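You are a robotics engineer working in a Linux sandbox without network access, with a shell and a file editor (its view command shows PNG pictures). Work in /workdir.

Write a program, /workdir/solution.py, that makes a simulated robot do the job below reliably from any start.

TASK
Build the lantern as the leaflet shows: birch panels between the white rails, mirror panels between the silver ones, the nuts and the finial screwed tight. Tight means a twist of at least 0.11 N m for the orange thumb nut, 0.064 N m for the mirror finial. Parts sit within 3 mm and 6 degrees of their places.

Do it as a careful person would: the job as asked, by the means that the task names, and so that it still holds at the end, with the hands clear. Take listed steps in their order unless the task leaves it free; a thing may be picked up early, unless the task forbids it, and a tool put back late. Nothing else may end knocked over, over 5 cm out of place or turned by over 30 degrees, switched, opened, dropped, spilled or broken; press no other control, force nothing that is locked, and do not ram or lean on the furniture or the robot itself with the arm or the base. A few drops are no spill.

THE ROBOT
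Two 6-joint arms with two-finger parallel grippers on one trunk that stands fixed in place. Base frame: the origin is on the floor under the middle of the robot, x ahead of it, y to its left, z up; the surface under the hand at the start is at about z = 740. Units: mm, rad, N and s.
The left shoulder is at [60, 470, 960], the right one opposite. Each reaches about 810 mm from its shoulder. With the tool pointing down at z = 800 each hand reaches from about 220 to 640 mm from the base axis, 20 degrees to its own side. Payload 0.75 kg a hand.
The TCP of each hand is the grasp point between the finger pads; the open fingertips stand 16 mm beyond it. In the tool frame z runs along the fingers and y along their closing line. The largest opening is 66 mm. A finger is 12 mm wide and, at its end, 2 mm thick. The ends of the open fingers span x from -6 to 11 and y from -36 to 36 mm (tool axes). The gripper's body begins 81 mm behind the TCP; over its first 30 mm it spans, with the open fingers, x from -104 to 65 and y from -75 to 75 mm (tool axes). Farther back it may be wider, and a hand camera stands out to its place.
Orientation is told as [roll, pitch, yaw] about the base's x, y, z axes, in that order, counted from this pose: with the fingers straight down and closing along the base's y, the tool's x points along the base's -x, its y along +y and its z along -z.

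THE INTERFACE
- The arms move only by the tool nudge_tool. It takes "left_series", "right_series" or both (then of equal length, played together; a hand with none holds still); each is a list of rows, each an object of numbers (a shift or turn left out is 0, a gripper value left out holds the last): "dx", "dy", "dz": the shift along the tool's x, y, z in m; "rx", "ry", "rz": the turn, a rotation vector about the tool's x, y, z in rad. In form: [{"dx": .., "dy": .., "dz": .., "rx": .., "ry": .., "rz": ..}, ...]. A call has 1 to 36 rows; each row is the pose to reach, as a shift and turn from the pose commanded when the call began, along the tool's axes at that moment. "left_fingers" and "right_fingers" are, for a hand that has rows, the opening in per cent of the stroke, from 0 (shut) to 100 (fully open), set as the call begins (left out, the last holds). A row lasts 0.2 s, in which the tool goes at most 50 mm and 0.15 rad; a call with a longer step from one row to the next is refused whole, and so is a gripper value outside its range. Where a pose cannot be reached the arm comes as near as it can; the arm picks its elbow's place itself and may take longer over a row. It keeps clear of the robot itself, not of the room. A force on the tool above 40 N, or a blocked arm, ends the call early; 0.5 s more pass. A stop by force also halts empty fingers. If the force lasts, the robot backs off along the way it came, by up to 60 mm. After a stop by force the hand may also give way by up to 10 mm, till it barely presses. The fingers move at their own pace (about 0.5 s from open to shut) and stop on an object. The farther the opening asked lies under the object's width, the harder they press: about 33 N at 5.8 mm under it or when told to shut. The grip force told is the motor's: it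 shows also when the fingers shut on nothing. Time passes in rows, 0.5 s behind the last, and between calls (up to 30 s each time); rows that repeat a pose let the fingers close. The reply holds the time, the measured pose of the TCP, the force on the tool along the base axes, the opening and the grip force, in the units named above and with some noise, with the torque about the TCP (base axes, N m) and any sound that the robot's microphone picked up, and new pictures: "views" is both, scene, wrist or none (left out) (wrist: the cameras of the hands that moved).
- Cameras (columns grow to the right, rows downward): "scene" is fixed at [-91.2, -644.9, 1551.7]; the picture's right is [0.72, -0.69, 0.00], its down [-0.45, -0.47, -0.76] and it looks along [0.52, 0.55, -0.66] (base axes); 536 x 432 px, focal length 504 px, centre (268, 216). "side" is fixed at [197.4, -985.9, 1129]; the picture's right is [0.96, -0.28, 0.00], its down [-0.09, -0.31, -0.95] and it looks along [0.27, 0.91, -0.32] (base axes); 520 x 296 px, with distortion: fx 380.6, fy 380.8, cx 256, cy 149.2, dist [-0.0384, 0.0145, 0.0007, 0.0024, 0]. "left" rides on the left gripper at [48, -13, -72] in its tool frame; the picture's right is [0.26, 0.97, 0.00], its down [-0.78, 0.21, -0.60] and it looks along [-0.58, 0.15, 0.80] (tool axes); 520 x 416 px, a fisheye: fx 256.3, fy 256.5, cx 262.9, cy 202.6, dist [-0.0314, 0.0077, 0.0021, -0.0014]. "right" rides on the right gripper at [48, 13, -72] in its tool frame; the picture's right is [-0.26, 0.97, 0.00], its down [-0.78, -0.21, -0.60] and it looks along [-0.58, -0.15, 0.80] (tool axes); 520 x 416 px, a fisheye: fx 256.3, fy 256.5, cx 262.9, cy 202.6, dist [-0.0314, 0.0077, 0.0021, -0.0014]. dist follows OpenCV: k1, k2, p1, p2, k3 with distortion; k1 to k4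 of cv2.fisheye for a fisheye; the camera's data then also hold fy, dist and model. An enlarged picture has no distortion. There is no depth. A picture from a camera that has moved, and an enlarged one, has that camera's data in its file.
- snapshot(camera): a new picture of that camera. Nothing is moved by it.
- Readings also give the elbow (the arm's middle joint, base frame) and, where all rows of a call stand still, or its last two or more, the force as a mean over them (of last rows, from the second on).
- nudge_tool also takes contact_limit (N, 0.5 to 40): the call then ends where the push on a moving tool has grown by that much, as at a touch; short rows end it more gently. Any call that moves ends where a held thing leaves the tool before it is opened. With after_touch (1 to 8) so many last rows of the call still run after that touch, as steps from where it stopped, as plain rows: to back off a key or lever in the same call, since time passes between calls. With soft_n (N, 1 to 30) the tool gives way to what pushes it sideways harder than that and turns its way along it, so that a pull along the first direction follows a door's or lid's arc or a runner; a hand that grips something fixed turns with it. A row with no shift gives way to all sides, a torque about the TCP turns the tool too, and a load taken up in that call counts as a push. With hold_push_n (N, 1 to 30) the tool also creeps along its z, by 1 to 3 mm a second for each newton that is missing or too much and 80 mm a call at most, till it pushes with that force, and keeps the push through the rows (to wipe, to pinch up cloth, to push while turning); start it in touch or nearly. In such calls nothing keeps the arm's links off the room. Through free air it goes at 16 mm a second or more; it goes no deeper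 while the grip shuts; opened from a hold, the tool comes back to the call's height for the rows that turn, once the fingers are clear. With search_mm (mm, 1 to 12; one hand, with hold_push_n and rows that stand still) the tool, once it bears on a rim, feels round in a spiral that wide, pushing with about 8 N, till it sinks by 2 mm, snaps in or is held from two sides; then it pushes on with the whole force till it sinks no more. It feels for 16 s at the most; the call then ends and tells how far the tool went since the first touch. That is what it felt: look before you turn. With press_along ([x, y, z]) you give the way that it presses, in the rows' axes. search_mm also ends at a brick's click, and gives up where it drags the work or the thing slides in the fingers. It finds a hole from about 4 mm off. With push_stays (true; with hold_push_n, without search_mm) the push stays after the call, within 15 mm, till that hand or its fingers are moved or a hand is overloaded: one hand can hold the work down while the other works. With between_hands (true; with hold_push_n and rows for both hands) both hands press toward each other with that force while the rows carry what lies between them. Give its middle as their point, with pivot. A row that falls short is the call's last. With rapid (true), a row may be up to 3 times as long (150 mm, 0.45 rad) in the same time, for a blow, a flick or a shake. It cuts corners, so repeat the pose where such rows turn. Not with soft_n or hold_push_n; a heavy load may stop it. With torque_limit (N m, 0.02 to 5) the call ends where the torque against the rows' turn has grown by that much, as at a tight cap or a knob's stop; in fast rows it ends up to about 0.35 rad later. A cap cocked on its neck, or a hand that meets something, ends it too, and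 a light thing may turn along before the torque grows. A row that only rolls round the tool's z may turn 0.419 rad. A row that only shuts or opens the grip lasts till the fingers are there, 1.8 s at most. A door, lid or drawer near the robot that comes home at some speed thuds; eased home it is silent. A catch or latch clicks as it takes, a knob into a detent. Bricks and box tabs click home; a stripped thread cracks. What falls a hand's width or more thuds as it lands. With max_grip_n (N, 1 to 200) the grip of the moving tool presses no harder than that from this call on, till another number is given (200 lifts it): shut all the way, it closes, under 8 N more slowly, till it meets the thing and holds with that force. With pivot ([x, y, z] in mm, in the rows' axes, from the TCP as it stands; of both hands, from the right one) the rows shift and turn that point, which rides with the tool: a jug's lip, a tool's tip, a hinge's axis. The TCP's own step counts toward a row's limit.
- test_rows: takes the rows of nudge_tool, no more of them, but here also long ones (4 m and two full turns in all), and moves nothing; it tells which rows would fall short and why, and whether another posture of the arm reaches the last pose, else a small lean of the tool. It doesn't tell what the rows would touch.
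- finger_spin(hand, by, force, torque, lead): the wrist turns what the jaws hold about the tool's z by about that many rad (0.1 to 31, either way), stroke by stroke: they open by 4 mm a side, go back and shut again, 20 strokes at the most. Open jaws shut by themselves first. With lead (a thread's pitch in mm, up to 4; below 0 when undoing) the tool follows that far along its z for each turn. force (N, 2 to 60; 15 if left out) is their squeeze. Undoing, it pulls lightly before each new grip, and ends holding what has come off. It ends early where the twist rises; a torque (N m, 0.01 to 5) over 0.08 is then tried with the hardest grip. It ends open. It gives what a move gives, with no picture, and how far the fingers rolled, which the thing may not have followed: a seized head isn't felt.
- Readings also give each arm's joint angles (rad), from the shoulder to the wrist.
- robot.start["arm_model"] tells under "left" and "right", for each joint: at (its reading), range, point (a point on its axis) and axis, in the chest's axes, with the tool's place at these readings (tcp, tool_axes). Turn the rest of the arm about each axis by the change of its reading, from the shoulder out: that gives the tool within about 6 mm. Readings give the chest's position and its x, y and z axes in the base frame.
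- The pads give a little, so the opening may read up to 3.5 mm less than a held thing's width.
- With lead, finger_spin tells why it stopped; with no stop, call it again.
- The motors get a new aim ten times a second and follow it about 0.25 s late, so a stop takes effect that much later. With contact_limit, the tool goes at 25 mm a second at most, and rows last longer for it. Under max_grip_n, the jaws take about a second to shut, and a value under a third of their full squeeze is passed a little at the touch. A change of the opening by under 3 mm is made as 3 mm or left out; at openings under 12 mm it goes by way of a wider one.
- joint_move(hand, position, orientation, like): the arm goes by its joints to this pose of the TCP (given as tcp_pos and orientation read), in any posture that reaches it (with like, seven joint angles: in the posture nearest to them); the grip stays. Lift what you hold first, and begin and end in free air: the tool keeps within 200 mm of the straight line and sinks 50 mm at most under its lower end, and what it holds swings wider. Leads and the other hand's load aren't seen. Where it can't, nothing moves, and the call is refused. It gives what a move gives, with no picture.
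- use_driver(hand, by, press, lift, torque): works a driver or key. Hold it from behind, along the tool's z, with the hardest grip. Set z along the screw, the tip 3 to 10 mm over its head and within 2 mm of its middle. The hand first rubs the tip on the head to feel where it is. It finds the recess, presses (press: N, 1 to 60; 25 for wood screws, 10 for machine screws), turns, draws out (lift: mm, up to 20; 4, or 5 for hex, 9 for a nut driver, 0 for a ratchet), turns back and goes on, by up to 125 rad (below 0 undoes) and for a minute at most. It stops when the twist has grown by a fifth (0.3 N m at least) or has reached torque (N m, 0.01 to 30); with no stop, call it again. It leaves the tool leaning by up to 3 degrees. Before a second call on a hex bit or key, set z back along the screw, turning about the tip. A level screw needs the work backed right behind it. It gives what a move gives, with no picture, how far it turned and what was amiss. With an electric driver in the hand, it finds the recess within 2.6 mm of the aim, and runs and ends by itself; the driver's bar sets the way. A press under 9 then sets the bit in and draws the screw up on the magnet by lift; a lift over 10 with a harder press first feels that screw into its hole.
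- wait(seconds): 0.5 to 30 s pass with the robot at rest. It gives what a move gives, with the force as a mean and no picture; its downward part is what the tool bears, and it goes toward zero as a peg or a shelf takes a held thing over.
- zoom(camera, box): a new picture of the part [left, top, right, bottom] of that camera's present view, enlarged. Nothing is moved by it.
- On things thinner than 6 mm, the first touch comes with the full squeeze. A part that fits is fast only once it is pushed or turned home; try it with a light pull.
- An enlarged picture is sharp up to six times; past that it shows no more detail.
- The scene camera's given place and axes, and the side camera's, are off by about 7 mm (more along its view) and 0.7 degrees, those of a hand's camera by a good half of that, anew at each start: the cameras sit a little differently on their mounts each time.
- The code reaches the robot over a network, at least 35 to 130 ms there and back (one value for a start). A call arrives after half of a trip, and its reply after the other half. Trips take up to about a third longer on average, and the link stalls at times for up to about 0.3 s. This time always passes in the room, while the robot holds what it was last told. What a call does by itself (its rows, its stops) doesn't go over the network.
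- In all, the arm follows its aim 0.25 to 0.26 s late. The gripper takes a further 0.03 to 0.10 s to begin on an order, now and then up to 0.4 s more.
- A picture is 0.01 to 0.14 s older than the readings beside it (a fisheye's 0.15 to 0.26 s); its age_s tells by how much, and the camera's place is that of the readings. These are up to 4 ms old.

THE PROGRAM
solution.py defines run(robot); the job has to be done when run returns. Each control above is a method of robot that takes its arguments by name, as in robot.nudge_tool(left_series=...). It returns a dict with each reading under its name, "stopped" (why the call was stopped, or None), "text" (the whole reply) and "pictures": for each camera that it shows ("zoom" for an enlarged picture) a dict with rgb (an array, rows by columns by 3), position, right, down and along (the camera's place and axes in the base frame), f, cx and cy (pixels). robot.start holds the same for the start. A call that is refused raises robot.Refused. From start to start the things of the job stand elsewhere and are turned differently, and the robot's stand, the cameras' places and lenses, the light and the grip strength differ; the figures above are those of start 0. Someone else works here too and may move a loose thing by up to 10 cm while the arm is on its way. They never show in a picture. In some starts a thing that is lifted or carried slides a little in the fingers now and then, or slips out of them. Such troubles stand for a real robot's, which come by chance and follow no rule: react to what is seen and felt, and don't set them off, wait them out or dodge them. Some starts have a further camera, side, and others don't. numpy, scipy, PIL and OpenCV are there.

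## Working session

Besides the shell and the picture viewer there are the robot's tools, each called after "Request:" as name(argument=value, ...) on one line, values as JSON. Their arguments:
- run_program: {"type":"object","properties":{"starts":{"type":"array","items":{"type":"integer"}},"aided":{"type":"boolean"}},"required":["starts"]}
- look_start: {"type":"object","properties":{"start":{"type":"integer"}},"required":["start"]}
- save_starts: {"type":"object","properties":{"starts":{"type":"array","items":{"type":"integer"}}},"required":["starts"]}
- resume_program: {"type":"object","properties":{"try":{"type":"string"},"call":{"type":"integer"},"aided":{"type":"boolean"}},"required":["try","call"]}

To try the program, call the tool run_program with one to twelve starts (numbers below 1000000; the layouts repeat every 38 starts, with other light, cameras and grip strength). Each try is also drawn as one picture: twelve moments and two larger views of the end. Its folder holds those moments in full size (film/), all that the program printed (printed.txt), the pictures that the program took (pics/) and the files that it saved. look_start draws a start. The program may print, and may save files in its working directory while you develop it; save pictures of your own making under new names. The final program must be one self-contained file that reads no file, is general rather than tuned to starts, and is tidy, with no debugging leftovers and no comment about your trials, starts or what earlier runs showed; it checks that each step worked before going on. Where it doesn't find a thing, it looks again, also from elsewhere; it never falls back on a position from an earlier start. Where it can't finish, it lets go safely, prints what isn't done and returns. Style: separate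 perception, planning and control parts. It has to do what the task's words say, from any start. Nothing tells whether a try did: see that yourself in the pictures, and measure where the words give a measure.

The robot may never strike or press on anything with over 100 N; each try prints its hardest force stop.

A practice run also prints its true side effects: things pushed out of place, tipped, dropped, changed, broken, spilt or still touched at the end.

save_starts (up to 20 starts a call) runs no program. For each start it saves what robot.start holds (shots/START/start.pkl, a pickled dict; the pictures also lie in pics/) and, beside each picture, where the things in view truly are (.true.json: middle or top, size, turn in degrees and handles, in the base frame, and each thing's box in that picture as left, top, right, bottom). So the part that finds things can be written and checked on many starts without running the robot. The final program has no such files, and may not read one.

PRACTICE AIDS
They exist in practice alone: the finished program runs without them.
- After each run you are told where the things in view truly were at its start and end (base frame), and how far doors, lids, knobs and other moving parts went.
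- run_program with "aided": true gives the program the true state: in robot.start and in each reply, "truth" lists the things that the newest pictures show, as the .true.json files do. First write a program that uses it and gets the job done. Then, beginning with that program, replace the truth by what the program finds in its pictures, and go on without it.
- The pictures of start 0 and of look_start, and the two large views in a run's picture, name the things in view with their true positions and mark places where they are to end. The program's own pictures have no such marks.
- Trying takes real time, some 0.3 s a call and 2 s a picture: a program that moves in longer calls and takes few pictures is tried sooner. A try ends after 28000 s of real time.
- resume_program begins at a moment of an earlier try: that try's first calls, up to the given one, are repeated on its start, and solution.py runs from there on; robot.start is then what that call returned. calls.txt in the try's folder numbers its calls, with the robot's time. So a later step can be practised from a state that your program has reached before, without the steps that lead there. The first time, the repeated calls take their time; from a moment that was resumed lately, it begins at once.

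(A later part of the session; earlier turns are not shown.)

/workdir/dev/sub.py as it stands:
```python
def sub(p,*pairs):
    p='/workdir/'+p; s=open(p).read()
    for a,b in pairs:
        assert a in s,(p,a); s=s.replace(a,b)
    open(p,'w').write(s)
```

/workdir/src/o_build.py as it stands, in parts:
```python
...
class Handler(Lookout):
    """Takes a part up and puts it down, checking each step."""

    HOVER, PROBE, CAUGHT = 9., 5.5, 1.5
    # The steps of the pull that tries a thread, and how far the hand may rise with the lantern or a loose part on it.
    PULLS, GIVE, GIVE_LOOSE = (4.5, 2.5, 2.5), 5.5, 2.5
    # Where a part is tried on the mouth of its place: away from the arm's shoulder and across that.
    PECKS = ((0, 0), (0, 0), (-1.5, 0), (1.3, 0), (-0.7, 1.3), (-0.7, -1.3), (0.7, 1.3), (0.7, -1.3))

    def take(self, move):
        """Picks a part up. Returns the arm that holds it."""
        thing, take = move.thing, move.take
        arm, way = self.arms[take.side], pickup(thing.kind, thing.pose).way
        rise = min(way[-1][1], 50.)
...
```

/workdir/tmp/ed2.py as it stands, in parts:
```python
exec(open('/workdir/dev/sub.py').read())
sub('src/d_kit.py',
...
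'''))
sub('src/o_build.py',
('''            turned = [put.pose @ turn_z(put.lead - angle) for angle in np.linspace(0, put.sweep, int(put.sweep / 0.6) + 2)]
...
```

```bash
cd /workdir && cat src/l_arm.py && cat dev/harness.py dev/e16.py
```

```text
class Arm:
    """One arm with its hand and camera, working in the world's axes."""

    PAD_GIVE = 4.5

    def __init__(self, link, side, world):
        self.link, self.side, self.world = link, side, world
        self.drive = Drive(link, side)
        self.lens = View(link.robot.start["pictures"][side])
        self.other = self.load = None

    @property
    def calibration(self):
        return self.world.calibration

    @property
    def tool(self):
        return self.calibration.tool(self.side, self.drive.q)

    @property
    def goal(self):
        return self.calibration.tool(self.side, self.drive.goal)

    @property
    def held(self):
        """The pose of what the hand holds."""
        return self.tool @ self.load.in_hand

    @property
    def tipping(self):
        """The angle by which what the hand holds has turned in the fingers."""
        return gap(self.load.in_hand, inverse(self.load.grasp.tool))[1]

    def holding(self, pose):
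        """The tool's pose at which what the hand holds is at a pose."""
        return pose @ inverse(self.load.in_hand)

    @property
    def hand(self):
        return Hand(self.side, self.drive.q, self.drive.opening, self.load)

    def room(self, *without, alone=False):
        return self.world.room(self.side, [] if alone else [self.other.hand], without)

    def readings(self, tool):
        q = self.calibration.readings(self.side, tool)
        if q is None:
            raise Trouble("a pose is out of reach")
        return q

    def line(self, *tools):
        """The postures along straight lines through poses of the tool."""
        path = []
        for start, end in zip((self.goal, *tools), tools):
            count = int(max(np.array(gap(start, end)) / [8, 0.05])) + 1
            path += [self.readings(blend(start, end, step / count)) for step in range(1, count + 1)]
        return path

    def feels(self, width):
        """Whether the shut fingers have something of a width between them."""
        return self.drive.opening > max(1., width - self.PAD_GIVE)

    def _check(self, reply):
        """Raises what went wrong in a move, if anything did."""
        if self.load and not self.feels(self.load.grasp.width):
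            lost, self.load = self.load.thing, None
            lost.pose = self.tool
            raise Lost(lost, "the %s slipped out of the fingers" % lost.kind.name)
        if reply["stopped"] and not stopped_by_twist(reply):
            raise Trouble("the %s arm was stopped: %s" % (self.side, reply["stopped"]))

    def follow(self, path, **options):
        self._check(self.drive.follow(path, **options))

    def glide(self, *tools, **options):
        """Goes along straight lines through poses of the tool."""
        self.follow(self.line(*tools), **options)

    def can_travel(self, q):
        return self.room().route(self.drive.goal, q, STROKE, self.load) is not None

    def travel(self, q, opening=None, **options):
        """Goes to a posture by a free way."""
        widest = max(self.drive.opening, opening or 0)
        route = self.room().route(self.drive.goal, q, widest, self.load)
        if route is None:
            raise Blocked("no free way for the %s arm" % self.side)
        self.follow(route, opening=opening, **options)
        off = np.abs(self.drive.q - q).max()
        note("travel", self.side, len(route), off * 1e3, self.drive.sure)
        if off > 0.04 or not self.drive.sure:
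            self.drive.restart(q)

    def _step_to(self, point, target):
        """The turns of the three big joints that take a point of the hand to a target."""
        q, step = self.drive.q, np.zeros(6)
        for _ in range(3):
            tool = self.calibration.tool(self.side, q + step)
            slopes = tool[:3, :3] @ (adjoint(shift(*-point)) @ jacobian(self.side, q + step))[:3, :3]
            step[:3] += np.linalg.solve(slopes, target - apply(tool, point))
        return step, slopes

    def aim(self, point, target, hover, tolerance):
        """Sets a point of the hand over a target, so that the shoulder alone can take it there.

        Only the shoulder moves without jerks, and the wrist's joints are the worst. The longer it
        takes, the less is asked.
        """
        for allowed in tolerance * np.linspace(1, 2.2, 13):
            step, slopes = self._step_to(point, target)
            sideways = slopes[:2] - np.outer(slopes[:2, 1], slopes[2] / slopes[2, 1])
            misses = np.linalg.norm(sideways, axis=0) * np.abs(step[:3])
            height = slopes[2, 1] * -step[1]
            note("aim", self.side, misses * np.sign(step[:3]), height)
            step[:3] *= misses > np.array([0.7, np.inf, 1.]) * allowed
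            if abs(height - hover) > hover / 2:
                step[1] = (hover - height) / slopes[2, 1]
            if not step.any():
                break
            self._check(self.drive.trim(step))

    def dip(self, point, height):
        """Takes a point of the hand to a height with the shoulder alone."""
        here = apply(self.tool, point)
        rate = self._step_to(point, here)[1][2, 1]
        step = np.array([0, (height - here[2]) / rate, 0, 0, 0, 0])
        self._check(self.drive.trim(step, rows=1 + int(abs(height - here[2]) / 4)))

    def grip(self, force=FULL_GRIP):
        self.drive.work_fingers(0., max_grip_n=force)

    def let_go(self, opening):
        self.load = None
        self.drive.work_fingers(opening)

    def back_out(self, by=None):
        """Goes straight up from wherever the hand is."""
        self.drive.relax()
        self.drive.follow(self.room().climb(self.drive.goal, self.drive.opening, self.load, by), speed=55.)

    def view_of(self, picture):
        q = self.drive.q
        tool = self.calibration.tool(self.side, q)
        blockers = [fingers(self.drive.opening).grown(1.5).at(tool),
                    hand_solids(self.other.side, self.other.drive.opening).grown(1.5).at(self.other.tool)]
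        view = View(picture, tool @ self.calibration.mount[self.side], self.calibration.camera_cov(self.side, q),
                    Solids.join(blockers))
        view.side, view.q = self.side, q
        return view

    def wide_picture(self):
        return self.link.call("snapshot", camera=self.side)["pictures"][self.side]

    def wide_view(self):
        return self.view_of(self.wide_picture())

    def close_view(self, points):
        """An enlarged view that takes in the given points, as far as the camera can."""
        pixels = self.lens.pixels(apply(inverse(self.calibration.camera(self.side, self.drive.q)), points))
        size = np.array(self.lens.rgb.shape[1::-1])
        low, high = np.clip(pixels.min(0), 0, size), np.clip(pixels.max(0), 0, size)
        half = np.clip((high - low).max() / 2 + 6, 42, size.min() / 2)
        middle = np.clip((low + high) / 2, half, size - half)
        frame = np.r_[middle - half, middle + half].tolist()
        return self.view_of(self.link.call("zoom", camera=self.side, box=frame)["pictures"]["zoom"])


class Screw:
    """Turns a threaded part down stroke by stroke, clockwise as seen from above.

    `angle` is how far the hand has turned within its sweep and `left` how far the part has yet to
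    turn, both in degrees. Past the part's seat the fingers slip, so the grip sets the twist.
    """

    TEST, SURPLUS, OVERRUN = 30, 60, 540
    PUSH, RAISE = 5., 1.5
    FAST, SLOW = 1.4, 0.4

    def __init__(self, arm, put):
        self.arm, self.put, self.kind, self.grasp = arm, put, arm.load.thing.kind, arm.load.grasp
        self.thread, self.hold, self.sweep = self.kind.thread, inverse(arm.load.in_hand), round(put.sweep / DEG)
        self.angle, self.left = round(put.lead / DEG), self.thread.turn

    def pose(self, angle, left):
        return shift(z=self.thread.pitch * max(left, 0) / 360) @ self.put.pose @ turn_z(self.put.lead - angle * DEG)

    def tool(self, over):
        return shift(z=over) @ self.pose(self.angle, self.left) @ self.hold

    def _swing(self, angle, left, over, **options):
        count = 2 + abs(angle - self.angle) // 6
        steps = np.linspace((self.angle, self.left), (angle, left), count)
        path = [self.arm.readings(shift(z=over) @ self.pose(*step) @ self.hold) for step in steps]
        self.angle, self.left = angle, left
        self.arm.follow(path, **options)

    def start(self):
        """Turns the part a little under a light push, for the thread to catch."""
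        by = min(round(CATCH_STEPS * SWEEP_STEP / DEG), self.sweep - self.angle)
        self._swing(self.angle + by, self.left - by, -self.PUSH, speed=80.)

    def turn(self, by, spin, **options):
        """Grips the part and turns it on."""
        by = min(by, self.sweep - self.angle)
        self._swing(self.angle + by, self.left - by, 0., spin=spin, wait=2 if self.thread.grip == FULL_GRIP else 4,
                    opening=0., max_grip_n=self.thread.grip, **options)
        note("stroke", self.angle, self.left, self.arm.drive.opening, twist6(self.arm), (self.arm.tool @ inverse(self.hold))[:3, 3] - self.pose(self.angle, self.left)[:3, 3])
        if not self.arm.feels(self.grasp.width):
            raise Trouble("the fingers came off the %s" % self.kind.name)

    def turn_back(self):
        """Lets go, and turns back to the first angle at which the fingers fit on the part again."""
        self.hold = self.grasp.tool
        angle = self.angle % (360 // self.kind.folds) if self.kind.folds else 0
        self._swing(angle, self.left, self.RAISE, spin=self.FAST, wait=2, opening=self.put.opening)
        note("back", (self.arm.tool @ inverse(self.hold))[:3, 3] - self.pose(self.angle, self.left)[:3, 3])

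    def run_down(self):
        wrist = np.linalg.norm(apply(self.hold, (0, 0, -HAND))[:2])
        while self.left > 0:
            if self.angle == self.sweep:
                self.turn_back()
            self.turn(self.left, min(self.FAST, np.sqrt(110 / (wrist + 1))))

    def tighten_round(self):
        """Tight once a short stroke, well past the seat, is ended by half as much twist again as is needed."""
        while self.left > -self.SURPLUS:
            self.turn_back()
            self.turn(self.TEST, self.SLOW)
        while self.left > -self.OVERRUN:
            self.turn_back()
            self.arm.grip()
            self.turn(self.TEST, self.SLOW, torque_limit=1.5 * self.thread.twist)
            if stopped_by_twist(self.arm.link.reply):
                return True
        return False

    def tighten_square(self):
        """Tight once the part stays behind and its corners force the fingers apart."""
        while self.left > -self.OVERRUN:
            if self.angle == self.sweep:
                self.turn_back()
            self.turn(self.TEST, self.SLOW)
            if self.arm.drive.opening > self.grasp.width + 1.5:
                return True
        return False

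    def drive_home(self):
        self.run_down()
        if not (self.tighten_square() if self.kind.folds else self.tighten_round()):
            raise Trouble("the %s doesn't get tight" % self.kind.name)


# ---------------- development harness ----------------
import os, pickle, time, traceback, io, sys, json
cv2.setNumThreads(1)
np.set_printoptions(precision=2, suppress=True, linewidth=200)
START = int(os.getcwd().rsplit('start', 1)[1]) if 'start' in os.getcwd() else -1
class Dev:
    troubles = 0; most_troubles = 14; most_time = 3200; most_wall = 3.4 * 3600; calls = 0; t = 0.; truth = None; t0 = time.time()
def note(*a):
    Dev.troubles += a[0] == 'TROUBLE'
    with open('log.txt', 'a') as f:
        f.write('%4d %6.1f ' % (Dev.calls, Dev.t) + ' '.join('%.2f' % x if isinstance(x, (float, np.floating)) else str(x) for x in a) + '\n')
class Pick(pickle.Pickler):
    def persistent_id(s, o):
        if isinstance(o, Spy): return '@robot'
        if isinstance(o, (type, Model)) or callable(o):
            for k, v in globals().items():
                if v is o and (not isinstance(o, type) or o.__module__ == __name__): return k
class Unpick(pickle.Unpickler):
    def persistent_load(s, k): return Dev.robot if k == '@robot' else globals()[k]
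def dump(name, obj):
    with open(name, 'wb') as f: Pick(f).dump(obj)
def undump(name):
    with open(name, 'rb') as f: return Unpick(f).load()
def keep(tag, **k):
    with open('keep.pkl', 'ab') as f: Pick(f).dump(dict(k, tag=tag, call=Dev.calls))
def kept(run):
    out = []
    with open(run + '/keep.pkl', 'rb') as f:
        while f.peek(1): out.append(Unpick(f).load())
    return out
def _slim(self):
    d = dict(self.__dict__); d['rgb'] = cv2.imencode('.png', np.rint(self.rgb).clip(0, 255).astype(np.uint8), [cv2.IMWRITE_PNG_COMPRESSION, 1])[1]; return d
def _fat(self, d):
    self.__dict__.update(d); self.rgb = cv2.imdecode(d['rgb'], 1).astype(np.float32)
View.__getstate__, View.__setstate__ = _slim, _fat
View.__copy__ = lambda self: (v := object.__new__(View), v.__dict__.update(self.__dict__))[0]
class Spy:
    def __init__(s, robot):
        s.r = robot; s.start = robot.start; s.Refused = robot.Refused; Dev.robot = s; Dev.truth = robot.start.get('truth')
    def __getattr__(s, n):
        def f(**a):
            if Dev.troubles > Dev.most_troubles or Dev.t > Dev.most_time or time.time() - Dev.t0 > Dev.most_wall or os.path.exists('/workdir/tmp/abort'): raise Abort()
            Dev.calls += 1
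            r = getattr(s.r, n)(**a); Dev.t = r.get('t', Dev.t); Dev.truth = r.get('truth') or Dev.truth
            extra = [l for l in r['text'].split('\n') if not l.startswith(('stops so far', 't:', 'left_', 'right_', 'chest', 'left joints', 'right joints'))]
            if n not in ('zoom', 'snapshot') and (extra or r['stopped']): note('TEXT', n, r['stopped'], ' | '.join(extra)[:600])
            with open('calls.pkl', 'ab') as g: pickle.dump((Dev.calls, n, a, {k: v for k, v in r.items() if k not in ('pictures', 'text')}), g)
            return r
        return f
Dev.robot = None
def checkpoint(obj, name=''):
    dump('cp%04d.pkl' % Dev.calls, obj); note('CHECKPOINT', name, 'cpu', time.process_time(), 'wall', time.time() - Dev.t0)
def resumed(robot):
    if robot.start['t'] < 0.5: return None
    path = open('/workdir/tmp/resume.txt').read().strip()
    Dev.calls = int(path[-8:-4]); obj = undump(path); note('RESUMED', path)
    return obj
def truth(bench, name):
    return [(apply(bench.calibration.root, t['centre']), t) for t in Dev.truth if name in t['name']]
real_run = run
class Abort(BaseException): pass
def run(robot):
    robot = Spy(robot)
    try: main(robot)
    except (Exception, Abort):
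        note(traceback.format_exc()); print(traceback.format_exc()[-400:])
    import resource; note('END cpu', time.process_time(), 'wall', time.time() - Dev.t0, 'rss', resource.getrusage(0).ru_maxrss // 1000)
def twist6(arm): return -float((arm.calibration.root[:3, :3] @ arm.link.reply[arm.side + '_wrist_torque']) @ -arm.tool[:3, 2])
def tw(p): return to_twist(p) / [1, 1, 1, DEG, DEG, DEG]
# full runs with forced drops. 380..759: frame, nut, roof; 760..1139: + panels; 1140..: + candle, posts
MODE = max(START, 0) // 380
if MODE:
    Dev.most_time = 2700; Dev.most_troubles = 30; Dev.most_wall = 2.5 * 3600
    RND = np.random.default_rng(START); old_travel = Arm.travel
    LEFT = Counter({FRAME: 2, NUT: 2, ROOF: 1})
    if MODE >= 2: LEFT.update({BIRCH: 1, MIRROR: 1})
    if MODE >= 3: LEFT.update({CANDLE: 1, POST: 2})
    def travel(self, q, opening=None, **options):
        kind = self.load and self.load.thing.kind
        if kind and LEFT[kind] > 0 and (KIT[kind] == 1 or RND.random() < (0.6 if KIT[kind] == 3 else 0.4)):
            route = self.room().route(self.drive.goal, q, self.drive.opening, self.load)
            if route is not None:
                P = self.drive.timed(route, 220., 0.68); n = 1 + int(RND.uniform(0.15, 0.95) * (len(P) - 1)); LEFT[kind] -= 1
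                self.drive.send(P[:n]); note('DROPPED', kind.name, self.held[:3, 3], n, len(P))
                self.drive.work_fingers(self.load.grasp.width + 12); self._check(self.drive.work_fingers(0.))
        return old_travel(self, q, opening, **options)
    Arm.travel = travel
    def build(self):
        while self.todo:
            if self.todo[0].on and not self.world.placed(self.todo[0].on) or self.todo[0].kind is NUT and not self.world.placed(FRAME): return
            if self.todo[0].kind is FINIAL: return
            seat = self.located(self.todo[0])
            try: self.persist(lambda: self.advance(seat), 6, seat)
            except Hopeless as e:
                note('HOPELESS', e)
                if any(a.load for a in self.arms.values()) or self.missing(): return
                for t in self.world.loose(seat.kind):
                    if not upright(t.pose): t.placed = True
            self.todo.pop(0)
    Builder.build = build
def main(robot):
    b = resumed(robot)
    if b is None: return real_run(robot)
    b.build(); b.withdraw()
```

```bash
cd /workdir && python3 - <<'E'
exec(open('/workdir/dev/sub.py').read())
sub('src/o_build.py',("PULLS, GIVE, GIVE_LOOSE = (4.5, 2.5, 2.5), 5.5, 2.5","PULLS, GIVE, GIVE_LOOSE = (4.5, 2.5, 2.5), 6.8, 2.5"))
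E
cp -r src src_v6 && python3 dev/strip.py && ./build.sh e16 && rm -f tmp/abort && python3 -c "import ast;ast.parse(open('solution.py').read())"
```

```text
unused []
undefined []
unused imports []
2799 lines; long:
```

Request:
run_program(starts=[392,207,208,233,20,21,22,23,24,25,26,27])

```text
start 392: the program ran to its end; ended at 1446 s after 837 calls; force stops 0; side effects: none; picture: runs/023_start392/film.png
truly, at the start (base frame, mm): battery candle middle [397.0, -210.0, 787.0], turned 42.0 degrees; silver post middle [315.0, 135.0, 797.0], turned -90.0 degrees; birch panel middle [470.0, 145.0, 797.0], turned -90.0 degrees; silver post middle [315.0, 215.0, 797.0], turned -90.0 degrees; mirror panel middle [555.0, 185.0, 797.0], turned -90.0 degrees; silver post middle [315.0, 295.0, 797.0], turned -90.0 degrees; birch panel middle [470.0, 235.0, 797.0], turned -90.0 degrees; silver post middle [375.0, 175.0, 797.0], turned -90.0 degrees; mirror panel middle [555.0, 275.0, 797.0], turned -90.0 degrees; silver post middle [375.0, 255.0, 797.0], turned -90.0 degrees; birch panel middle [470.0, 325.0, 797.0], turned -90.0 degrees; silver post middle [375.0, 335.0, 797.0], turned -90.0 degrees; mirror panel middle [555.0, 365.0, 797.0], turned -90.0 degrees; top frame middle [505.0, -336.0, 754.0], turned -90.0 degrees; lantern roof middle [500.0, -180.0, 774.0], turned -90.0 degrees; orange thumb nut middle [297.0, -237.0, 760.0], turned 146.0 degrees
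truly, at the end (base frame, mm): battery candle middle [440.0, -15.0, 803.0], turned 13.0 degrees; silver post middle [496.0, -48.0, 813.0], turned -127.0 degrees; birch panel middle [412.0, 33.0, 813.0], turned 29.0 degrees; silver post middle [439.0, -80.0, 813.0], turned 82.0 degrees; mirror panel middle [469.0, 33.0, 813.0], turned -31.0 degrees; silver post middle [383.0, -47.0, 813.0], turned 52.0 degrees; birch panel middle [497.0, -17.0, 813.0], turned 89.0 degrees; silver post middle [497.0, 17.0, 813.0], turned -53.0 degrees; mirror panel middle [467.0, -65.0, 813.0], turned -151.0 degrees; silver post middle [441.0, 50.0, 813.0], turned -67.0 degrees; birch panel middle [411.0, -63.0, 813.0], turned -31.0 degrees; silver post middle [385.0, 18.0, 813.0], turned -115.0 degrees; mirror panel middle [384.0, -16.0, 813.0], turned -91.0 degrees; top frame middle [440.0, -16.0, 865.0], turned -91.0 degrees; lantern roof middle [431.0, -1.0, 879.0], turned -160.0 degrees; orange thumb nut middle [496.0, -49.0, 880.0], turned -85.0 degrees
The lantern is built.

start 207: the program ran to its end; ended at 1638 s after 921 calls; force stops 0; side effects: none; picture: runs/023_start207/film.png
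truly, at the start (base frame, mm): battery candle middle [569.0, -15.0, 787.0], turned 19.0 degrees; silver post middle [315.0, 185.0, 797.0], turned -90.0 degrees; birch panel middle [470.0, 195.0, 797.0], turned -90.0 degrees; silver post middle [315.0, 265.0, 797.0], turned -90.0 degrees; mirror panel middle [555.0, 235.0, 797.0], turned -90.0 degrees; silver post middle [315.0, 345.0, 797.0], turned -90.0 degrees; birch panel middle [470.0, 285.0, 797.0], turned -90.0 degrees; silver post middle [375.0, 225.0, 797.0], turned -90.0 degrees; mirror panel middle [555.0, 325.0, 797.0], turned -90.0 degrees; silver post middle [375.0, 305.0, 797.0], turned -90.0 degrees; birch panel middle [470.0, 375.0, 797.0], turned -90.0 degrees; silver post middle [375.0, 385.0, 797.0], turned -90.0 degrees; mirror panel middle [555.0, 415.0, 797.0], turned -90.0 degrees; top frame middle [494.0, -299.0, 754.0], turned -3.0 degrees; lantern roof middle [316.0, -116.0, 774.0], turned -11.0 degrees; orange thumb nut middle [315.0, -205.0, 760.0], turned -90.0 degrees
truly, at the end (base frame, mm): battery candle middle [441.0, 35.0, 803.0], turned -19.0 degrees; silver post middle [496.0, 1.0, 813.0], turned 88.0 degrees; birch panel middle [497.0, 32.0, 813.0], turned -92.0 degrees; silver post middle [438.0, -29.0, 813.0], turned -175.0 degrees; mirror panel middle [472.0, 82.0, 813.0], turned -32.0 degrees; silver post middle [383.0, 6.0, 813.0], turned 59.0 degrees; birch panel middle [414.0, 85.0, 813.0], turned 28.0 degrees; silver post middle [498.0, 66.0, 813.0], turned -54.0 degrees; mirror panel middle [466.0, -15.0, 813.0], turned -152.0 degrees; silver post middle [444.0, 101.0, 813.0], turned -152.0 degrees; birch panel middle [410.0, -12.0, 813.0], turned -32.0 degrees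; silver post middle [386.0, 71.0, 813.0], turned -158.0 degrees; mirror panel middle [384.0, 38.0, 813.0], turned -92.0 degrees; top frame middle [440.0, 37.0, 865.0], turned 148.0 degrees; lantern roof middle [441.0, 36.0, 887.0], turned 26.0 degrees; orange thumb nut middle [443.0, 101.0, 880.0], turned 145.0 degrees
The lantern is built.

start 208: the program ran to its end; ended at 1482 s after 1207 calls; force stops 1, the hardest at 40 N; side effects: none; picture: runs/023_start208/film.png
truly, at the start (base frame, mm): battery candle middle [386.0, -187.0, 787.0], turned -62.0 degrees; silver post middle [415.0, 135.0, 797.0], turned -90.0 degrees; birch panel middle [570.0, 145.0, 797.0], turned -90.0 degrees; silver post middle [415.0, 215.0, 797.0], turned -90.0 degrees; mirror panel middle [655.0, 185.0, 797.0], turned -90.0 degrees; silver post middle [415.0, 295.0, 797.0], turned -90.0 degrees; birch panel middle [570.0, 235.0, 797.0], turned -90.0 degrees; silver post middle [475.0, 175.0, 797.0], turned -90.0 degrees; mirror panel middle [655.0, 275.0, 797.0], turned -90.0 degrees; silver post middle [475.0, 255.0, 797.0], turned -90.0 degrees; birch panel middle [570.0, 325.0, 797.0], turned -90.0 degrees; silver post middle [475.0, 335.0, 797.0], turned -90.0 degrees; mirror panel middle [655.0, 365.0, 797.0], turned -90.0 degrees; top frame middle [605.0, -336.0, 754.0], turned -90.0 degrees; lantern roof middle [589.0, -166.0, 774.0], turned -179.0 degrees; orange thumb nut middle [415.0, -255.0, 760.0], turned -90.0 degrees
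truly, at the end (base frame, mm): battery candle middle [539.0, -14.0, 803.0], turned 121.0 degrees; silver post middle [595.0, -45.0, 813.0], turned -85.0 degrees; birch panel middle [513.0, -62.0, 813.0], turned -29.0 degrees; silver post middle [482.0, -47.0, 813.0], turned 61.0 degrees; mirror panel middle [482.0, -15.0, 813.0], turned -89.0 degrees; silver post middle [540.0, -79.0, 813.0], turned 34.0 degrees; birch panel middle [510.0, 35.0, 813.0], turned 31.0 degrees; silver post middle [537.0, 52.0, 813.0], turned -113.0 degrees; mirror panel middle [568.0, -61.0, 813.0], turned -149.0 degrees; silver post middle [481.0, 18.0, 813.0], turned -54.0 degrees; birch panel middle [594.0, -13.0, 813.0], turned -89.0 degrees; silver post middle [593.0, 20.0, 813.0], turned 7.0 degrees; mirror panel middle [567.0, 37.0, 813.0], turned -29.0 degrees; top frame middle [538.0, -13.0, 865.0], turned 31.0 degrees; lantern roof middle [588.0, -165.0, 774.0], turned -178.0 degrees; orange thumb nut middle [432.0, -146.0, 760.0], turned -96.0 degrees
Not finished: the nut has moved. Not in place: 3 x nut, 1 x roof, 1 x finial.

start 233: the program ran to its end; ended at 1920 s after 1110 calls; force stops 0; side effects: none; picture: runs/023_start233/film.png
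truly, at the start (base frame, mm): battery candle middle [411.0, -150.0, 787.0], turned 163.0 degrees; silver post middle [415.0, 185.0, 797.0], turned -90.0 degrees; birch panel middle [570.0, 195.0, 797.0], turned -90.0 degrees; silver post middle [415.0, 265.0, 797.0], turned -90.0 degrees; mirror panel middle [655.0, 235.0, 797.0], turned -90.0 degrees; silver post middle [415.0, 345.0, 797.0], turned -90.0 degrees; birch panel middle [570.0, 285.0, 797.0], turned -90.0 degrees; silver post middle [475.0, 225.0, 797.0], turned -90.0 degrees; mirror panel middle [655.0, 325.0, 797.0], turned -90.0 degrees; silver post middle [475.0, 305.0, 797.0], turned -90.0 degrees; birch panel middle [570.0, 375.0, 797.0], turned -90.0 degrees; silver post middle [475.0, 385.0, 797.0], turned -90.0 degrees; mirror panel middle [655.0, 415.0, 797.0], turned -90.0 degrees; top frame middle [585.0, -382.0, 754.0], turned -60.0 degrees; lantern roof middle [616.0, -198.0, 774.0], turned 4.0 degrees; orange thumb nut middle [415.0, -205.0, 760.0], turned -90.0 degrees
truly, at the end (base frame, mm): battery candle middle [538.0, 36.0, 803.0], turned 166.0 degrees; silver post middle [593.0, 2.0, 813.0], turned -174.0 degrees; birch panel middle [510.0, 85.0, 813.0], turned 28.0 degrees; silver post middle [480.0, 6.0, 813.0], turned 105.0 degrees; mirror panel middle [482.0, 40.0, 813.0], turned -92.0 degrees; silver post middle [536.0, -29.0, 813.0], turned -175.0 degrees; birch panel middle [506.0, -11.0, 813.0], turned -32.0 degrees; silver post middle [540.0, 101.0, 813.0], turned -100.0 degrees; mirror panel middle [566.0, 85.0, 813.0], turned -32.0 degrees; silver post middle [483.0, 71.0, 813.0], turned -161.0 degrees; birch panel middle [594.0, 33.0, 813.0], turned -92.0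 degrees; silver post middle [595.0, 67.0, 813.0], turned 80.0 degrees; mirror panel middle [563.0, -15.0, 813.0], turned -152.0 degrees; top frame middle [539.0, 37.0, 865.0], turned 28.0 degrees; lantern roof middle [538.0, 37.0, 887.0], turned -34.0 degrees; orange thumb nut middle [593.0, 2.0, 880.0], turned 46.0 degrees
The lantern is built.

start 20: the program ran to its end; ended at 1924 s after 1045 calls; force stops 0; side effects: none; picture: runs/023_start20/film.png
truly, at the start (base frame, mm): battery candle middle [308.0, 36.0, 787.0], turned 30.0 degrees; silver post middle [315.0, 185.0, 797.0], turned -90.0 degrees; birch panel middle [470.0, 195.0, 797.0], turned -90.0 degrees; silver post middle [315.0, 265.0, 797.0], turned -90.0 degrees; mirror panel middle [555.0, 235.0, 797.0], turned -90.0 degrees; silver post middle [315.0, 345.0, 797.0], turned -90.0 degrees; birch panel middle [470.0, 285.0, 797.0], turned -90.0 degrees; silver post middle [375.0, 225.0, 797.0], turned -90.0 degrees; mirror panel middle [555.0, 325.0, 797.0], turned -90.0 degrees; silver post middle [375.0, 305.0, 797.0], turned -90.0 degrees; birch panel middle [470.0, 375.0, 797.0], turned -90.0 degrees; silver post middle [375.0, 385.0, 797.0], turned -90.0 degrees; mirror panel middle [555.0, 415.0, 797.0], turned -90.0 degrees; top frame middle [505.0, -286.0, 754.0], turned -90.0 degrees; lantern roof middle [500.0, -130.0, 774.0], turned -90.0 degrees; orange thumb nut middle [326.0, -180.0, 760.0], turned 178.0 degrees
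truly, at the end (base frame, mm): battery candle middle [442.0, 20.0, 795.0], turned 7.0 degrees; silver post middle [440.0, 102.0, 813.0], turned -83.0 degrees; birch panel middle [497.0, 37.0, 813.0], turned -90.0 degrees; silver post middle [440.0, -28.0, 813.0], turned -35.0 degrees; mirror panel middle [470.0, 84.0, 813.0], turned -30.0 degrees; silver post middle [384.0, 4.0, 813.0], turned 14.0 degrees; birch panel middle [412.0, 83.0, 813.0], turned 30.0 degrees; silver post middle [497.0, 69.0, 813.0], turned -54.0 degrees; mirror panel middle [470.0, -13.0, 813.0], turned -150.0 degrees; silver post middle [497.0, 4.0, 813.0], turned 37.0 degrees; birch panel middle [413.0, -13.0, 813.0], turned -30.0 degrees; silver post middle [384.0, 69.0, 813.0], turned -113.0 degrees; mirror panel middle [384.0, 36.0, 813.0], turned -90.0 degrees; top frame middle [441.0, 38.0, 865.0], turned 30.0 degrees; lantern roof middle [440.0, 37.0, 887.0], turned -152.0 degrees; orange thumb nut middle [441.0, 101.0, 880.0], turned 144.0 degrees
A nut sits in its place, but could not be felt to be tight.
The lantern is built.

start 21: the program ran to its end; ended at 1579 s after 870 calls; force stops 0; side effects: none; picture: runs/023_start21/film.png
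truly, at the start (base frame, mm): battery candle middle [328.0, 73.0, 787.0], turned -44.0 degrees; silver post middle [365.0, 235.0, 797.0], turned -90.0 degrees; birch panel middle [520.0, 245.0, 797.0], turned -90.0 degrees; silver post middle [365.0, 315.0, 797.0], turned -90.0 degrees; mirror panel middle [605.0, 285.0, 797.0], turned -90.0 degrees; silver post middle [365.0, 395.0, 797.0], turned -90.0 degrees; birch panel middle [520.0, 335.0, 797.0], turned -90.0 degrees; silver post middle [425.0, 275.0, 797.0], turned -90.0 degrees; mirror panel middle [605.0, 375.0, 797.0], turned -90.0 degrees; silver post middle [425.0, 355.0, 797.0], turned -90.0 degrees; birch panel middle [520.0, 425.0, 797.0], turned -90.0 degrees; silver post middle [425.0, 435.0, 797.0], turned -90.0 degrees; mirror panel middle [605.0, 465.0, 797.0], turned -90.0 degrees; top frame middle [555.0, -236.0, 754.0], turned -90.0 degrees; lantern roof middle [487.0, -77.0, 774.0], turned 163.0 degrees; orange thumb nut middle [365.0, -155.0, 760.0], turned -90.0 degrees
truly, at the end (base frame, mm): battery candle middle [491.0, 85.0, 803.0], turned -54.0 degrees; silver post middle [493.0, 150.0, 813.0], turned -97.0 degrees; birch panel middle [547.0, 82.0, 813.0], turned -92.0 degrees; silver post middle [436.0, 119.0, 813.0], turned -119.0 degrees; mirror panel middle [435.0, 86.0, 813.0], turned -92.0 degrees; silver post middle [434.0, 55.0, 813.0], turned -76.0 degrees; birch panel middle [463.0, 134.0, 813.0], turned 28.0 degrees; silver post middle [548.0, 115.0, 813.0], turned -55.0 degrees; mirror panel middle [521.0, 132.0, 813.0], turned -32.0 degrees; silver post middle [488.0, 20.0, 813.0], turned -42.0 degrees; birch panel middle [461.0, 37.0, 813.0], turned -32.0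 degrees; silver post middle [546.0, 50.0, 813.0], turned 61.0 degrees; mirror panel middle [515.0, 34.0, 813.0], turned -152.0 degrees; top frame middle [491.0, 85.0, 865.0], turned 28.0 degrees; lantern roof middle [490.0, 85.0, 887.0], turned -154.0 degrees; orange thumb nut middle [546.0, 50.0, 880.0], turned -80.0 degrees
The lantern is built.

start 22: the program ran to its end; ended at 1653 s after 912 calls; force stops 0; side effects: none; picture: runs/023_start22/film.png
truly, at the start (base frame, mm): battery candle middle [366.0, -68.0, 787.0], turned -12.0 degrees; silver post middle [365.0, 185.0, 797.0], turned -90.0 degrees; birch panel middle [520.0, 195.0, 797.0], turned -90.0 degrees; silver post middle [365.0, 265.0, 797.0], turned -90.0 degrees; mirror panel middle [605.0, 235.0, 797.0], turned -90.0 degrees; silver post middle [365.0, 345.0, 797.0], turned -90.0 degrees; birch panel middle [520.0, 285.0, 797.0], turned -90.0 degrees; silver post middle [425.0, 225.0, 797.0], turned -90.0 degrees; mirror panel middle [605.0, 325.0, 797.0], turned -90.0 degrees; silver post middle [425.0, 305.0, 797.0], turned -90.0 degrees; birch panel middle [520.0, 375.0, 797.0], turned -90.0 degrees; silver post middle [425.0, 385.0, 797.0], turned -90.0 degrees; mirror panel middle [605.0, 415.0, 797.0], turned -90.0 degrees; top frame middle [474.0, -364.0, 754.0], turned -99.0 degrees; lantern roof middle [531.0, -170.0, 774.0], turned -173.0 degrees; orange thumb nut middle [365.0, -205.0, 760.0], turned -90.0 degrees
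truly, at the end (base frame, mm): battery candle middle [491.0, 35.0, 803.0], turned -23.0 degrees; silver post middle [434.0, 3.0, 813.0], turned -124.0 degrees; birch panel middle [462.0, 83.0, 813.0], turned 29.0 degrees; silver post middle [435.0, 68.0, 813.0], turned -87.0 degrees; mirror panel middle [435.0, 36.0, 813.0], turned -91.0 degrees; silver post middle [546.0, 2.0, 813.0], turned 96.0 degrees; birch panel middle [547.0, 33.0, 813.0], turned 89.0 degrees; silver post middle [492.0, 100.0, 813.0], turned -140.0 degrees; mirror panel middle [518.0, 84.0, 813.0], turned -31.0 degrees; silver post middle [490.0, -30.0, 813.0], turned 83.0 degrees; birch panel middle [461.0, -13.0, 813.0], turned 149.0 degrees; silver post middle [548.0, 66.0, 813.0], turned 81.0 degrees; mirror panel middle [518.0, -14.0, 813.0], turned -151.0 degrees; top frame middle [490.0, 36.0, 865.0], turned 149.0 degrees; lantern roof middle [491.0, 35.0, 887.0], turned 148.0 degrees; orange thumb nut middle [492.0, 100.0, 880.0], turned 99.0 degrees
The lantern is built.

start 23: the program ran to its end; ended at 1745 s after 956 calls; force stops 0; side effects: none; picture: runs/023_start23/film.png
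truly, at the start (base frame, mm): battery candle middle [418.0, -143.0, 787.0], turned -72.0 degrees; silver post middle [365.0, 185.0, 797.0], turned -90.0 degrees; birch panel middle [520.0, 195.0, 797.0], turned -90.0 degrees; silver post middle [365.0, 265.0, 797.0], turned -90.0 degrees; mirror panel middle [605.0, 235.0, 797.0], turned -90.0 degrees; silver post middle [365.0, 345.0, 797.0], turned -90.0 degrees; birch panel middle [520.0, 285.0, 797.0], turned -90.0 degrees; silver post middle [425.0, 225.0, 797.0], turned -90.0 degrees; mirror panel middle [605.0, 325.0, 797.0], turned -90.0 degrees; silver post middle [425.0, 305.0, 797.0], turned -90.0 degrees; birch panel middle [520.0, 375.0, 797.0], turned -90.0 degrees; silver post middle [425.0, 385.0, 797.0], turned -90.0 degrees; mirror panel middle [605.0, 415.0, 797.0], turned -90.0 degrees; top frame middle [555.0, -286.0, 754.0], turned -90.0 degrees; lantern roof middle [550.0, -130.0, 774.0], turned -90.0 degrees; orange thumb nut middle [365.0, -205.0, 760.0], turned -90.0 degrees
truly, at the end (base frame, mm): battery candle middle [490.0, 35.0, 803.0], turned 139.0 degrees; silver post middle [546.0, 1.0, 813.0], turned 101.0 degrees; birch panel middle [462.0, 84.0, 813.0], turned 29.0 degrees; silver post middle [435.0, 69.0, 813.0], turned -114.0 degrees; mirror panel middle [434.0, 36.0, 813.0], turned -91.0 degrees; silver post middle [433.0, 4.0, 813.0], turned -74.0 degrees; birch panel middle [547.0, 32.0, 813.0], turned 88.0 degrees; silver post middle [548.0, 66.0, 813.0], turned -144.0 degrees; mirror panel middle [518.0, 84.0, 813.0], turned -32.0 degrees; silver post middle [493.0, 100.0, 813.0], turned -154.0 degrees; birch panel middle [460.0, -12.0, 813.0], turned -32.0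 degrees; silver post middle [488.0, -30.0, 813.0], turned 50.0 degrees; mirror panel middle [515.0, -16.0, 813.0], turned -152.0 degrees; top frame middle [492.0, 36.0, 865.0], turned 28.0 degrees; lantern roof middle [491.0, 35.0, 887.0], turned -93.0 degrees; orange thumb nut middle [546.0, 1.0, 880.0], turned 116.0 degrees
The lantern is built.

start 24: the program ran to its end; ended at 1656 s after 915 calls; force stops 0; side effects: none; picture: runs/023_start24/film.png
truly, at the start (base frame, mm): battery candle middle [423.0, -375.0, 787.0], turned 140.0 degrees; silver post middle [365.0, 185.0, 797.0], turned -90.0 degrees; birch panel middle [520.0, 195.0, 797.0], turned -90.0 degrees; silver post middle [365.0, 265.0, 797.0], turned -90.0 degrees; mirror panel middle [605.0, 235.0, 797.0], turned -90.0 degrees; silver post middle [365.0, 345.0, 797.0], turned -90.0 degrees; birch panel middle [520.0, 285.0, 797.0], turned -90.0 degrees; silver post middle [425.0, 225.0, 797.0], turned -90.0 degrees; mirror panel middle [605.0, 325.0, 797.0], turned -90.0 degrees; silver post middle [425.0, 305.0, 797.0], turned -90.0 degrees; birch panel middle [520.0, 375.0, 797.0], turned -90.0 degrees; silver post middle [425.0, 385.0, 797.0], turned -90.0 degrees; mirror panel middle [605.0, 415.0, 797.0], turned -90.0 degrees; top frame middle [555.0, -286.0, 754.0], turned -90.0 degrees; lantern roof middle [550.0, -130.0, 774.0], turned -90.0 degrees; orange thumb nut middle [365.0, -205.0, 760.0], turned -90.0 degrees
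truly, at the end (base frame, mm): battery candle middle [491.0, 35.0, 803.0], turned -158.0 degrees; silver post middle [493.0, 100.0, 813.0], turned -58.0 degrees; birch panel middle [463.0, 84.0, 813.0], turned 28.0 degrees; silver post middle [545.0, 0.0, 813.0], turned 90.0 degrees; mirror panel middle [434.0, 37.0, 813.0], turned -92.0 degrees; silver post middle [433.0, 4.0, 813.0], turned -82.0 degrees; birch panel middle [547.0, 34.0, 813.0], turned 88.0 degrees; silver post middle [548.0, 65.0, 813.0], turned -56.0 degrees; mirror panel middle [519.0, 83.0, 813.0], turned -32.0 degrees; silver post middle [488.0, -30.0, 813.0], turned 62.0 degrees; birch panel middle [459.0, -12.0, 813.0], turned -33.0 degrees; silver post middle [436.0, 69.0, 813.0], turned -126.0 degrees; mirror panel middle [515.0, -16.0, 813.0], turned -152.0 degrees; top frame middle [492.0, 36.0, 865.0], turned 28.0 degrees; lantern roof middle [491.0, 36.0, 887.0], turned -94.0 degrees; orange thumb nut middle [546.0, 0.0, 880.0], turned 65.0 degrees
The lantern is built.

start 25: the program ran to its end; ended at 1714 s after 992 calls; force stops 0; side effects: none; picture: runs/023_start25/film.png
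truly, at the start (base frame, mm): battery candle middle [351.0, -348.0, 787.0], turned -6.0 degrees; silver post middle [365.0, 235.0, 797.0], turned -90.0 degrees; birch panel middle [520.0, 245.0, 797.0], turned -90.0 degrees; silver post middle [365.0, 315.0, 797.0], turned -90.0 degrees; mirror panel middle [605.0, 285.0, 797.0], turned -90.0 degrees; silver post middle [365.0, 395.0, 797.0], turned -90.0 degrees; birch panel middle [520.0, 335.0, 797.0], turned -90.0 degrees; silver post middle [425.0, 275.0, 797.0], turned -90.0 degrees; mirror panel middle [605.0, 375.0, 797.0], turned -90.0 degrees; silver post middle [425.0, 355.0, 797.0], turned -90.0 degrees; birch panel middle [520.0, 425.0, 797.0], turned -90.0 degrees; silver post middle [425.0, 435.0, 797.0], turned -90.0 degrees; mirror panel middle [605.0, 465.0, 797.0], turned -90.0 degrees; top frame middle [555.0, -236.0, 754.0], turned -90.0 degrees; lantern roof middle [550.0, -80.0, 774.0], turned -90.0 degrees; orange thumb nut middle [346.0, -143.0, 760.0], turned 47.0 degrees
truly, at the end (base frame, mm): battery candle middle [490.0, 85.0, 803.0], turned 142.0 degrees; silver post middle [488.0, 20.0, 813.0], turned -145.0 degrees; birch panel middle [463.0, 134.0, 813.0], turned 28.0 degrees; silver post middle [433.0, 54.0, 813.0], turned -170.0 degrees; mirror panel middle [434.0, 87.0, 813.0], turned -92.0 degrees; silver post middle [436.0, 119.0, 813.0], turned -121.0 degrees; birch panel middle [547.0, 81.0, 813.0], turned 88.0 degrees; silver post middle [548.0, 115.0, 813.0], turned -146.0 degrees; mirror panel middle [515.0, 34.0, 813.0], turned -152.0 degrees; silver post middle [545.0, 50.0, 813.0], turned 60.0 degrees; birch panel middle [459.0, 38.0, 813.0], turned 147.0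 degrees; silver post middle [493.0, 150.0, 813.0], turned -126.0 degrees; mirror panel middle [519.0, 133.0, 813.0], turned 148.0 degrees; top frame middle [492.0, 85.0, 865.0], turned 28.0 degrees; lantern roof middle [491.0, 85.0, 887.0], turned -34.0 degrees; orange thumb nut middle [545.0, 50.0, 880.0], turned 53.0 degrees
The lantern is built.

start 26: the program ran to its end; ended at 1539 s after 919 calls; force stops 0; side effects: none; picture: runs/023_start26/film.png
truly, at the start (base frame, mm): battery candle middle [285.0, -104.0, 787.0], turned 90.0 degrees; silver post middle [265.0, 235.0, 797.0], turned -90.0 degrees; birch panel middle [420.0, 245.0, 797.0], turned -90.0 degrees; silver post middle [265.0, 315.0, 797.0], turned -90.0 degrees; mirror panel middle [505.0, 285.0, 797.0], turned -90.0 degrees; silver post middle [265.0, 395.0, 797.0], turned -90.0 degrees; birch panel middle [420.0, 335.0, 797.0], turned -90.0 degrees; silver post middle [325.0, 275.0, 797.0], turned -90.0 degrees; mirror panel middle [505.0, 375.0, 797.0], turned -90.0 degrees; silver post middle [325.0, 355.0, 797.0], turned -90.0 degrees; birch panel middle [420.0, 425.0, 797.0], turned -90.0 degrees; silver post middle [325.0, 435.0, 797.0], turned -90.0 degrees; mirror panel middle [505.0, 465.0, 797.0], turned -90.0 degrees; top frame middle [454.0, -281.0, 754.0], turned -73.0 degrees; lantern roof middle [450.0, -80.0, 774.0], turned -90.0 degrees; orange thumb nut middle [265.0, -155.0, 760.0], turned -90.0 degrees
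truly, at the end (base frame, mm): battery candle middle [392.0, 84.0, 803.0], turned 100.0 degrees; silver post middle [448.0, 53.0, 813.0], turned -22.0 degrees; birch panel middle [448.0, 83.0, 813.0], turned -90.0 degrees; silver post middle [336.0, 117.0, 813.0], turned -51.0 degrees; mirror panel middle [420.0, 133.0, 813.0], turned -30.0 degrees; silver post middle [335.0, 53.0, 813.0], turned -161.0 degrees; birch panel middle [362.0, 133.0, 813.0], turned 30.0 degrees; silver post middle [448.0, 117.0, 813.0], turned -98.0 degrees; mirror panel middle [421.0, 37.0, 813.0], turned 30.0 degrees; silver post middle [392.0, 150.0, 813.0], turned -143.0 degrees; birch panel middle [364.0, 36.0, 813.0], turned -30.0 degrees; silver post middle [391.0, 20.0, 813.0], turned -97.0 degrees; mirror panel middle [335.0, 85.0, 813.0], turned -90.0 degrees; top frame middle [393.0, 85.0, 865.0], turned 30.0 degrees; lantern roof middle [392.0, 85.0, 887.0], turned -152.0 degrees; orange thumb nut middle [448.0, 52.0, 880.0], turned -55.0 degrees
The lantern is built.

start 27: the program ran to its end; ended at 1618 s after 942 calls; force stops 0; side effects: none; picture: runs/023_start27/film.png
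truly, at the start (base frame, mm): battery candle middle [338.0, -8.0, 787.0], turned -108.0 degrees; silver post middle [365.0, 235.0, 797.0], turned -90.0 degrees; birch panel middle [520.0, 245.0, 797.0], turned -90.0 degrees; silver post middle [365.0, 315.0, 797.0], turned -90.0 degrees; mirror panel middle [605.0, 285.0, 797.0], turned -90.0 degrees; silver post middle [365.0, 395.0, 797.0], turned -90.0 degrees; birch panel middle [520.0, 335.0, 797.0], turned -90.0 degrees; silver post middle [425.0, 275.0, 797.0], turned -90.0 degrees; mirror panel middle [605.0, 375.0, 797.0], turned -90.0 degrees; silver post middle [425.0, 355.0, 797.0], turned -90.0 degrees; birch panel middle [520.0, 425.0, 797.0], turned -90.0 degrees; silver post middle [425.0, 435.0, 797.0], turned -90.0 degrees; mirror panel middle [605.0, 465.0, 797.0], turned -90.0 degrees; top frame middle [536.0, -321.0, 754.0], turned -61.0 degrees; lantern roof middle [568.0, -120.0, 774.0], turned 148.0 degrees; orange thumb nut middle [349.0, -139.0, 760.0], turned -138.0 degrees
truly, at the end (base frame, mm): battery candle middle [490.0, 85.0, 803.0], turned -110.0 degrees; silver post middle [546.0, 51.0, 813.0], turned 51.0 degrees; birch panel middle [547.0, 82.0, 813.0], turned -92.0 degrees; silver post middle [492.0, 151.0, 813.0], turned -112.0 degrees; mirror panel middle [434.0, 86.0, 813.0], turned -92.0 degrees; silver post middle [433.0, 55.0, 813.0], turned -79.0 degrees; birch panel middle [462.0, 134.0, 813.0], turned 28.0 degrees; silver post middle [548.0, 116.0, 813.0], turned -54.0 degrees; mirror panel middle [519.0, 134.0, 813.0], turned -32.0 degrees; silver post middle [488.0, 21.0, 813.0], turned -97.0 degrees; birch panel middle [460.0, 38.0, 813.0], turned -32.0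 degrees; silver post middle [435.0, 120.0, 813.0], turned -115.0 degrees; mirror panel middle [516.0, 35.0, 813.0], turned -152.0 degrees; top frame middle [491.0, 85.0, 865.0], turned -92.0 degrees; lantern roof middle [491.0, 86.0, 887.0], turned -154.0 degrees; orange thumb nut middle [546.0, 51.0, 880.0], turned -116.0 degrees
The lantern is built.
```

```bash
cd /workdir && for d in runs/023_*; do echo == $d; grep -E "TROUBLE|HOPELESS|END|LEVEL|DROPPED|TEXT" $d/log.txt | grep -v "twist\|torque" | cut -c1-170 | sed 's/  */ /g' | head -30; done
```

```text
== runs/023_start20
 512 682.7 TROUBLE the fingers missed the nut
 723 1203.6 TROUBLE the nut doesn't get tight
 782 1336.3 TROUBLE the nut doesn't get tight
 841 1471.3 TROUBLE the nut doesn't get tight
1045 1924.3 END cpu 90.49 wall 11669.95 rss 341
== runs/023_start207
 921 1637.5 END cpu 84.74 wall 9409.41 rss 268
== runs/023_start208
 528 740.5 TEXT nudge_tool stopped in row 4 (left hand): the force on the tool passed its limit at 40 N (the readings are from after the stop); the commanded pose is now
 528 740.5 TROUBLE the left arm was stopped: stopped in row 4 (left hand): the force on the tool passed its limit at 40 N (the readings are from after the stop); the com
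 611 839.7 TROUBLE the nut has moved
 763 999.0 TROUBLE the nut doesn't go into its place
 935 1179.3 TROUBLE the nut doesn't go into its place
 973 1211.7 TEXT nudge_tool stopped in row 1 (right hand): the held thing left the tool; the commanded pose is now the measured one stopped in row 1 (right hand): the hel
 973 1211.7 TROUBLE the nut slipped out of the fingers
1085 1340.7 TROUBLE the nut doesn't go into its place
1178 1422.6 TROUBLE a pose is out of reach
1190 1444.2 TEXT nudge_tool None heard: thud
1205 1473.4 TROUBLE the nut has moved
1207 1481.9 END cpu 147.08 wall 7844.71 rss 288
== runs/023_start21
 870 1579.2 END cpu 79.79 wall 8832.62 rss 272
== runs/023_start22
 912 1652.6 END cpu 81.68 wall 8911.14 rss 277
== runs/023_start23
 632 1031.3 TROUBLE the nut isn't where it was
 956 1745.1 END cpu 95.25 wall 9439.52 rss 326
== runs/023_start233
 121 188.4 TROUBLE the candle doesn't go down to its seat
1110 1919.8 END cpu 97.88 wall 10906.34 rss 275
== runs/023_start24
 915 1655.7 END cpu 105.06 wall 9203.78 rss 275
== runs/023_start25
 72 136.4 TEXT nudge_tool stopped in row 6 (right hand): the held thing left the tool; the commanded pose is now the measured one heard: thud | stopped in row 6 (right 
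 72 136.4 TROUBLE the candle slipped out of the fingers
 992 1713.5 END cpu 94.51 wall 8653.16 rss 270
== runs/023_start26
 919 1538.7 END cpu 82.43 wall 8001.56 rss 307
== runs/023_start27
 606 890.9 TROUBLE the nut isn't where it was
 942 1617.7 END cpu 93.15 wall 8707.57 rss 300
== runs/023_start392
 65 119.7 TROUBLE the candle isn't where it was
 494 714.2 DROPPED frame [-211.74 -195.7 154.56] 4 12
 496 716.6 TROUBLE the frame slipped out of the fingers
 517 752.8 DROPPED frame [-138.07 -165.35 159.04] 5 11
 518 753.8 TEXT nudge_tool None heard: thud
 519 754.8 TROUBLE the frame slipped out of the fingers
 646 1027.2 DROPPED nut [-84.48 -18.17 148.22] 19 30
 647 1028.2 TEXT nudge_tool None heard: thud
 648 1029.2 TROUBLE the nut slipped out of the fingers
 669 1071.9 DROPPED nut [-80.26 -45.47 150.08] 12 19
 670 1074.1 TEXT nudge_tool None heard: thud
 671 1075.1 TROUBLE the nut slipped out of the fingers
 685 1105.9 TROUBLE the nut has moved
 691 1115.8 TROUBLE the nut has moved
 695 1121.8 TROUBLE no way to bring the nut to its place
 699 1142.6 TROUBLE no way to bring the nut to its place
 699 1142.6 HOPELESS no way to bring the nut to its place
 724 1190.2 HOPELESS no nut is to be found
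 733 1204.4 DROPPED roof [ -7.89 -11.39 172.18] 7 9
 735 1206.3 TROUBLE the roof slipped out of the fingers
 835 1413.0 HOPELESS no roof is to be found
 837 1446.4 END cpu 372.15 wall 6039.63 rss 499
```

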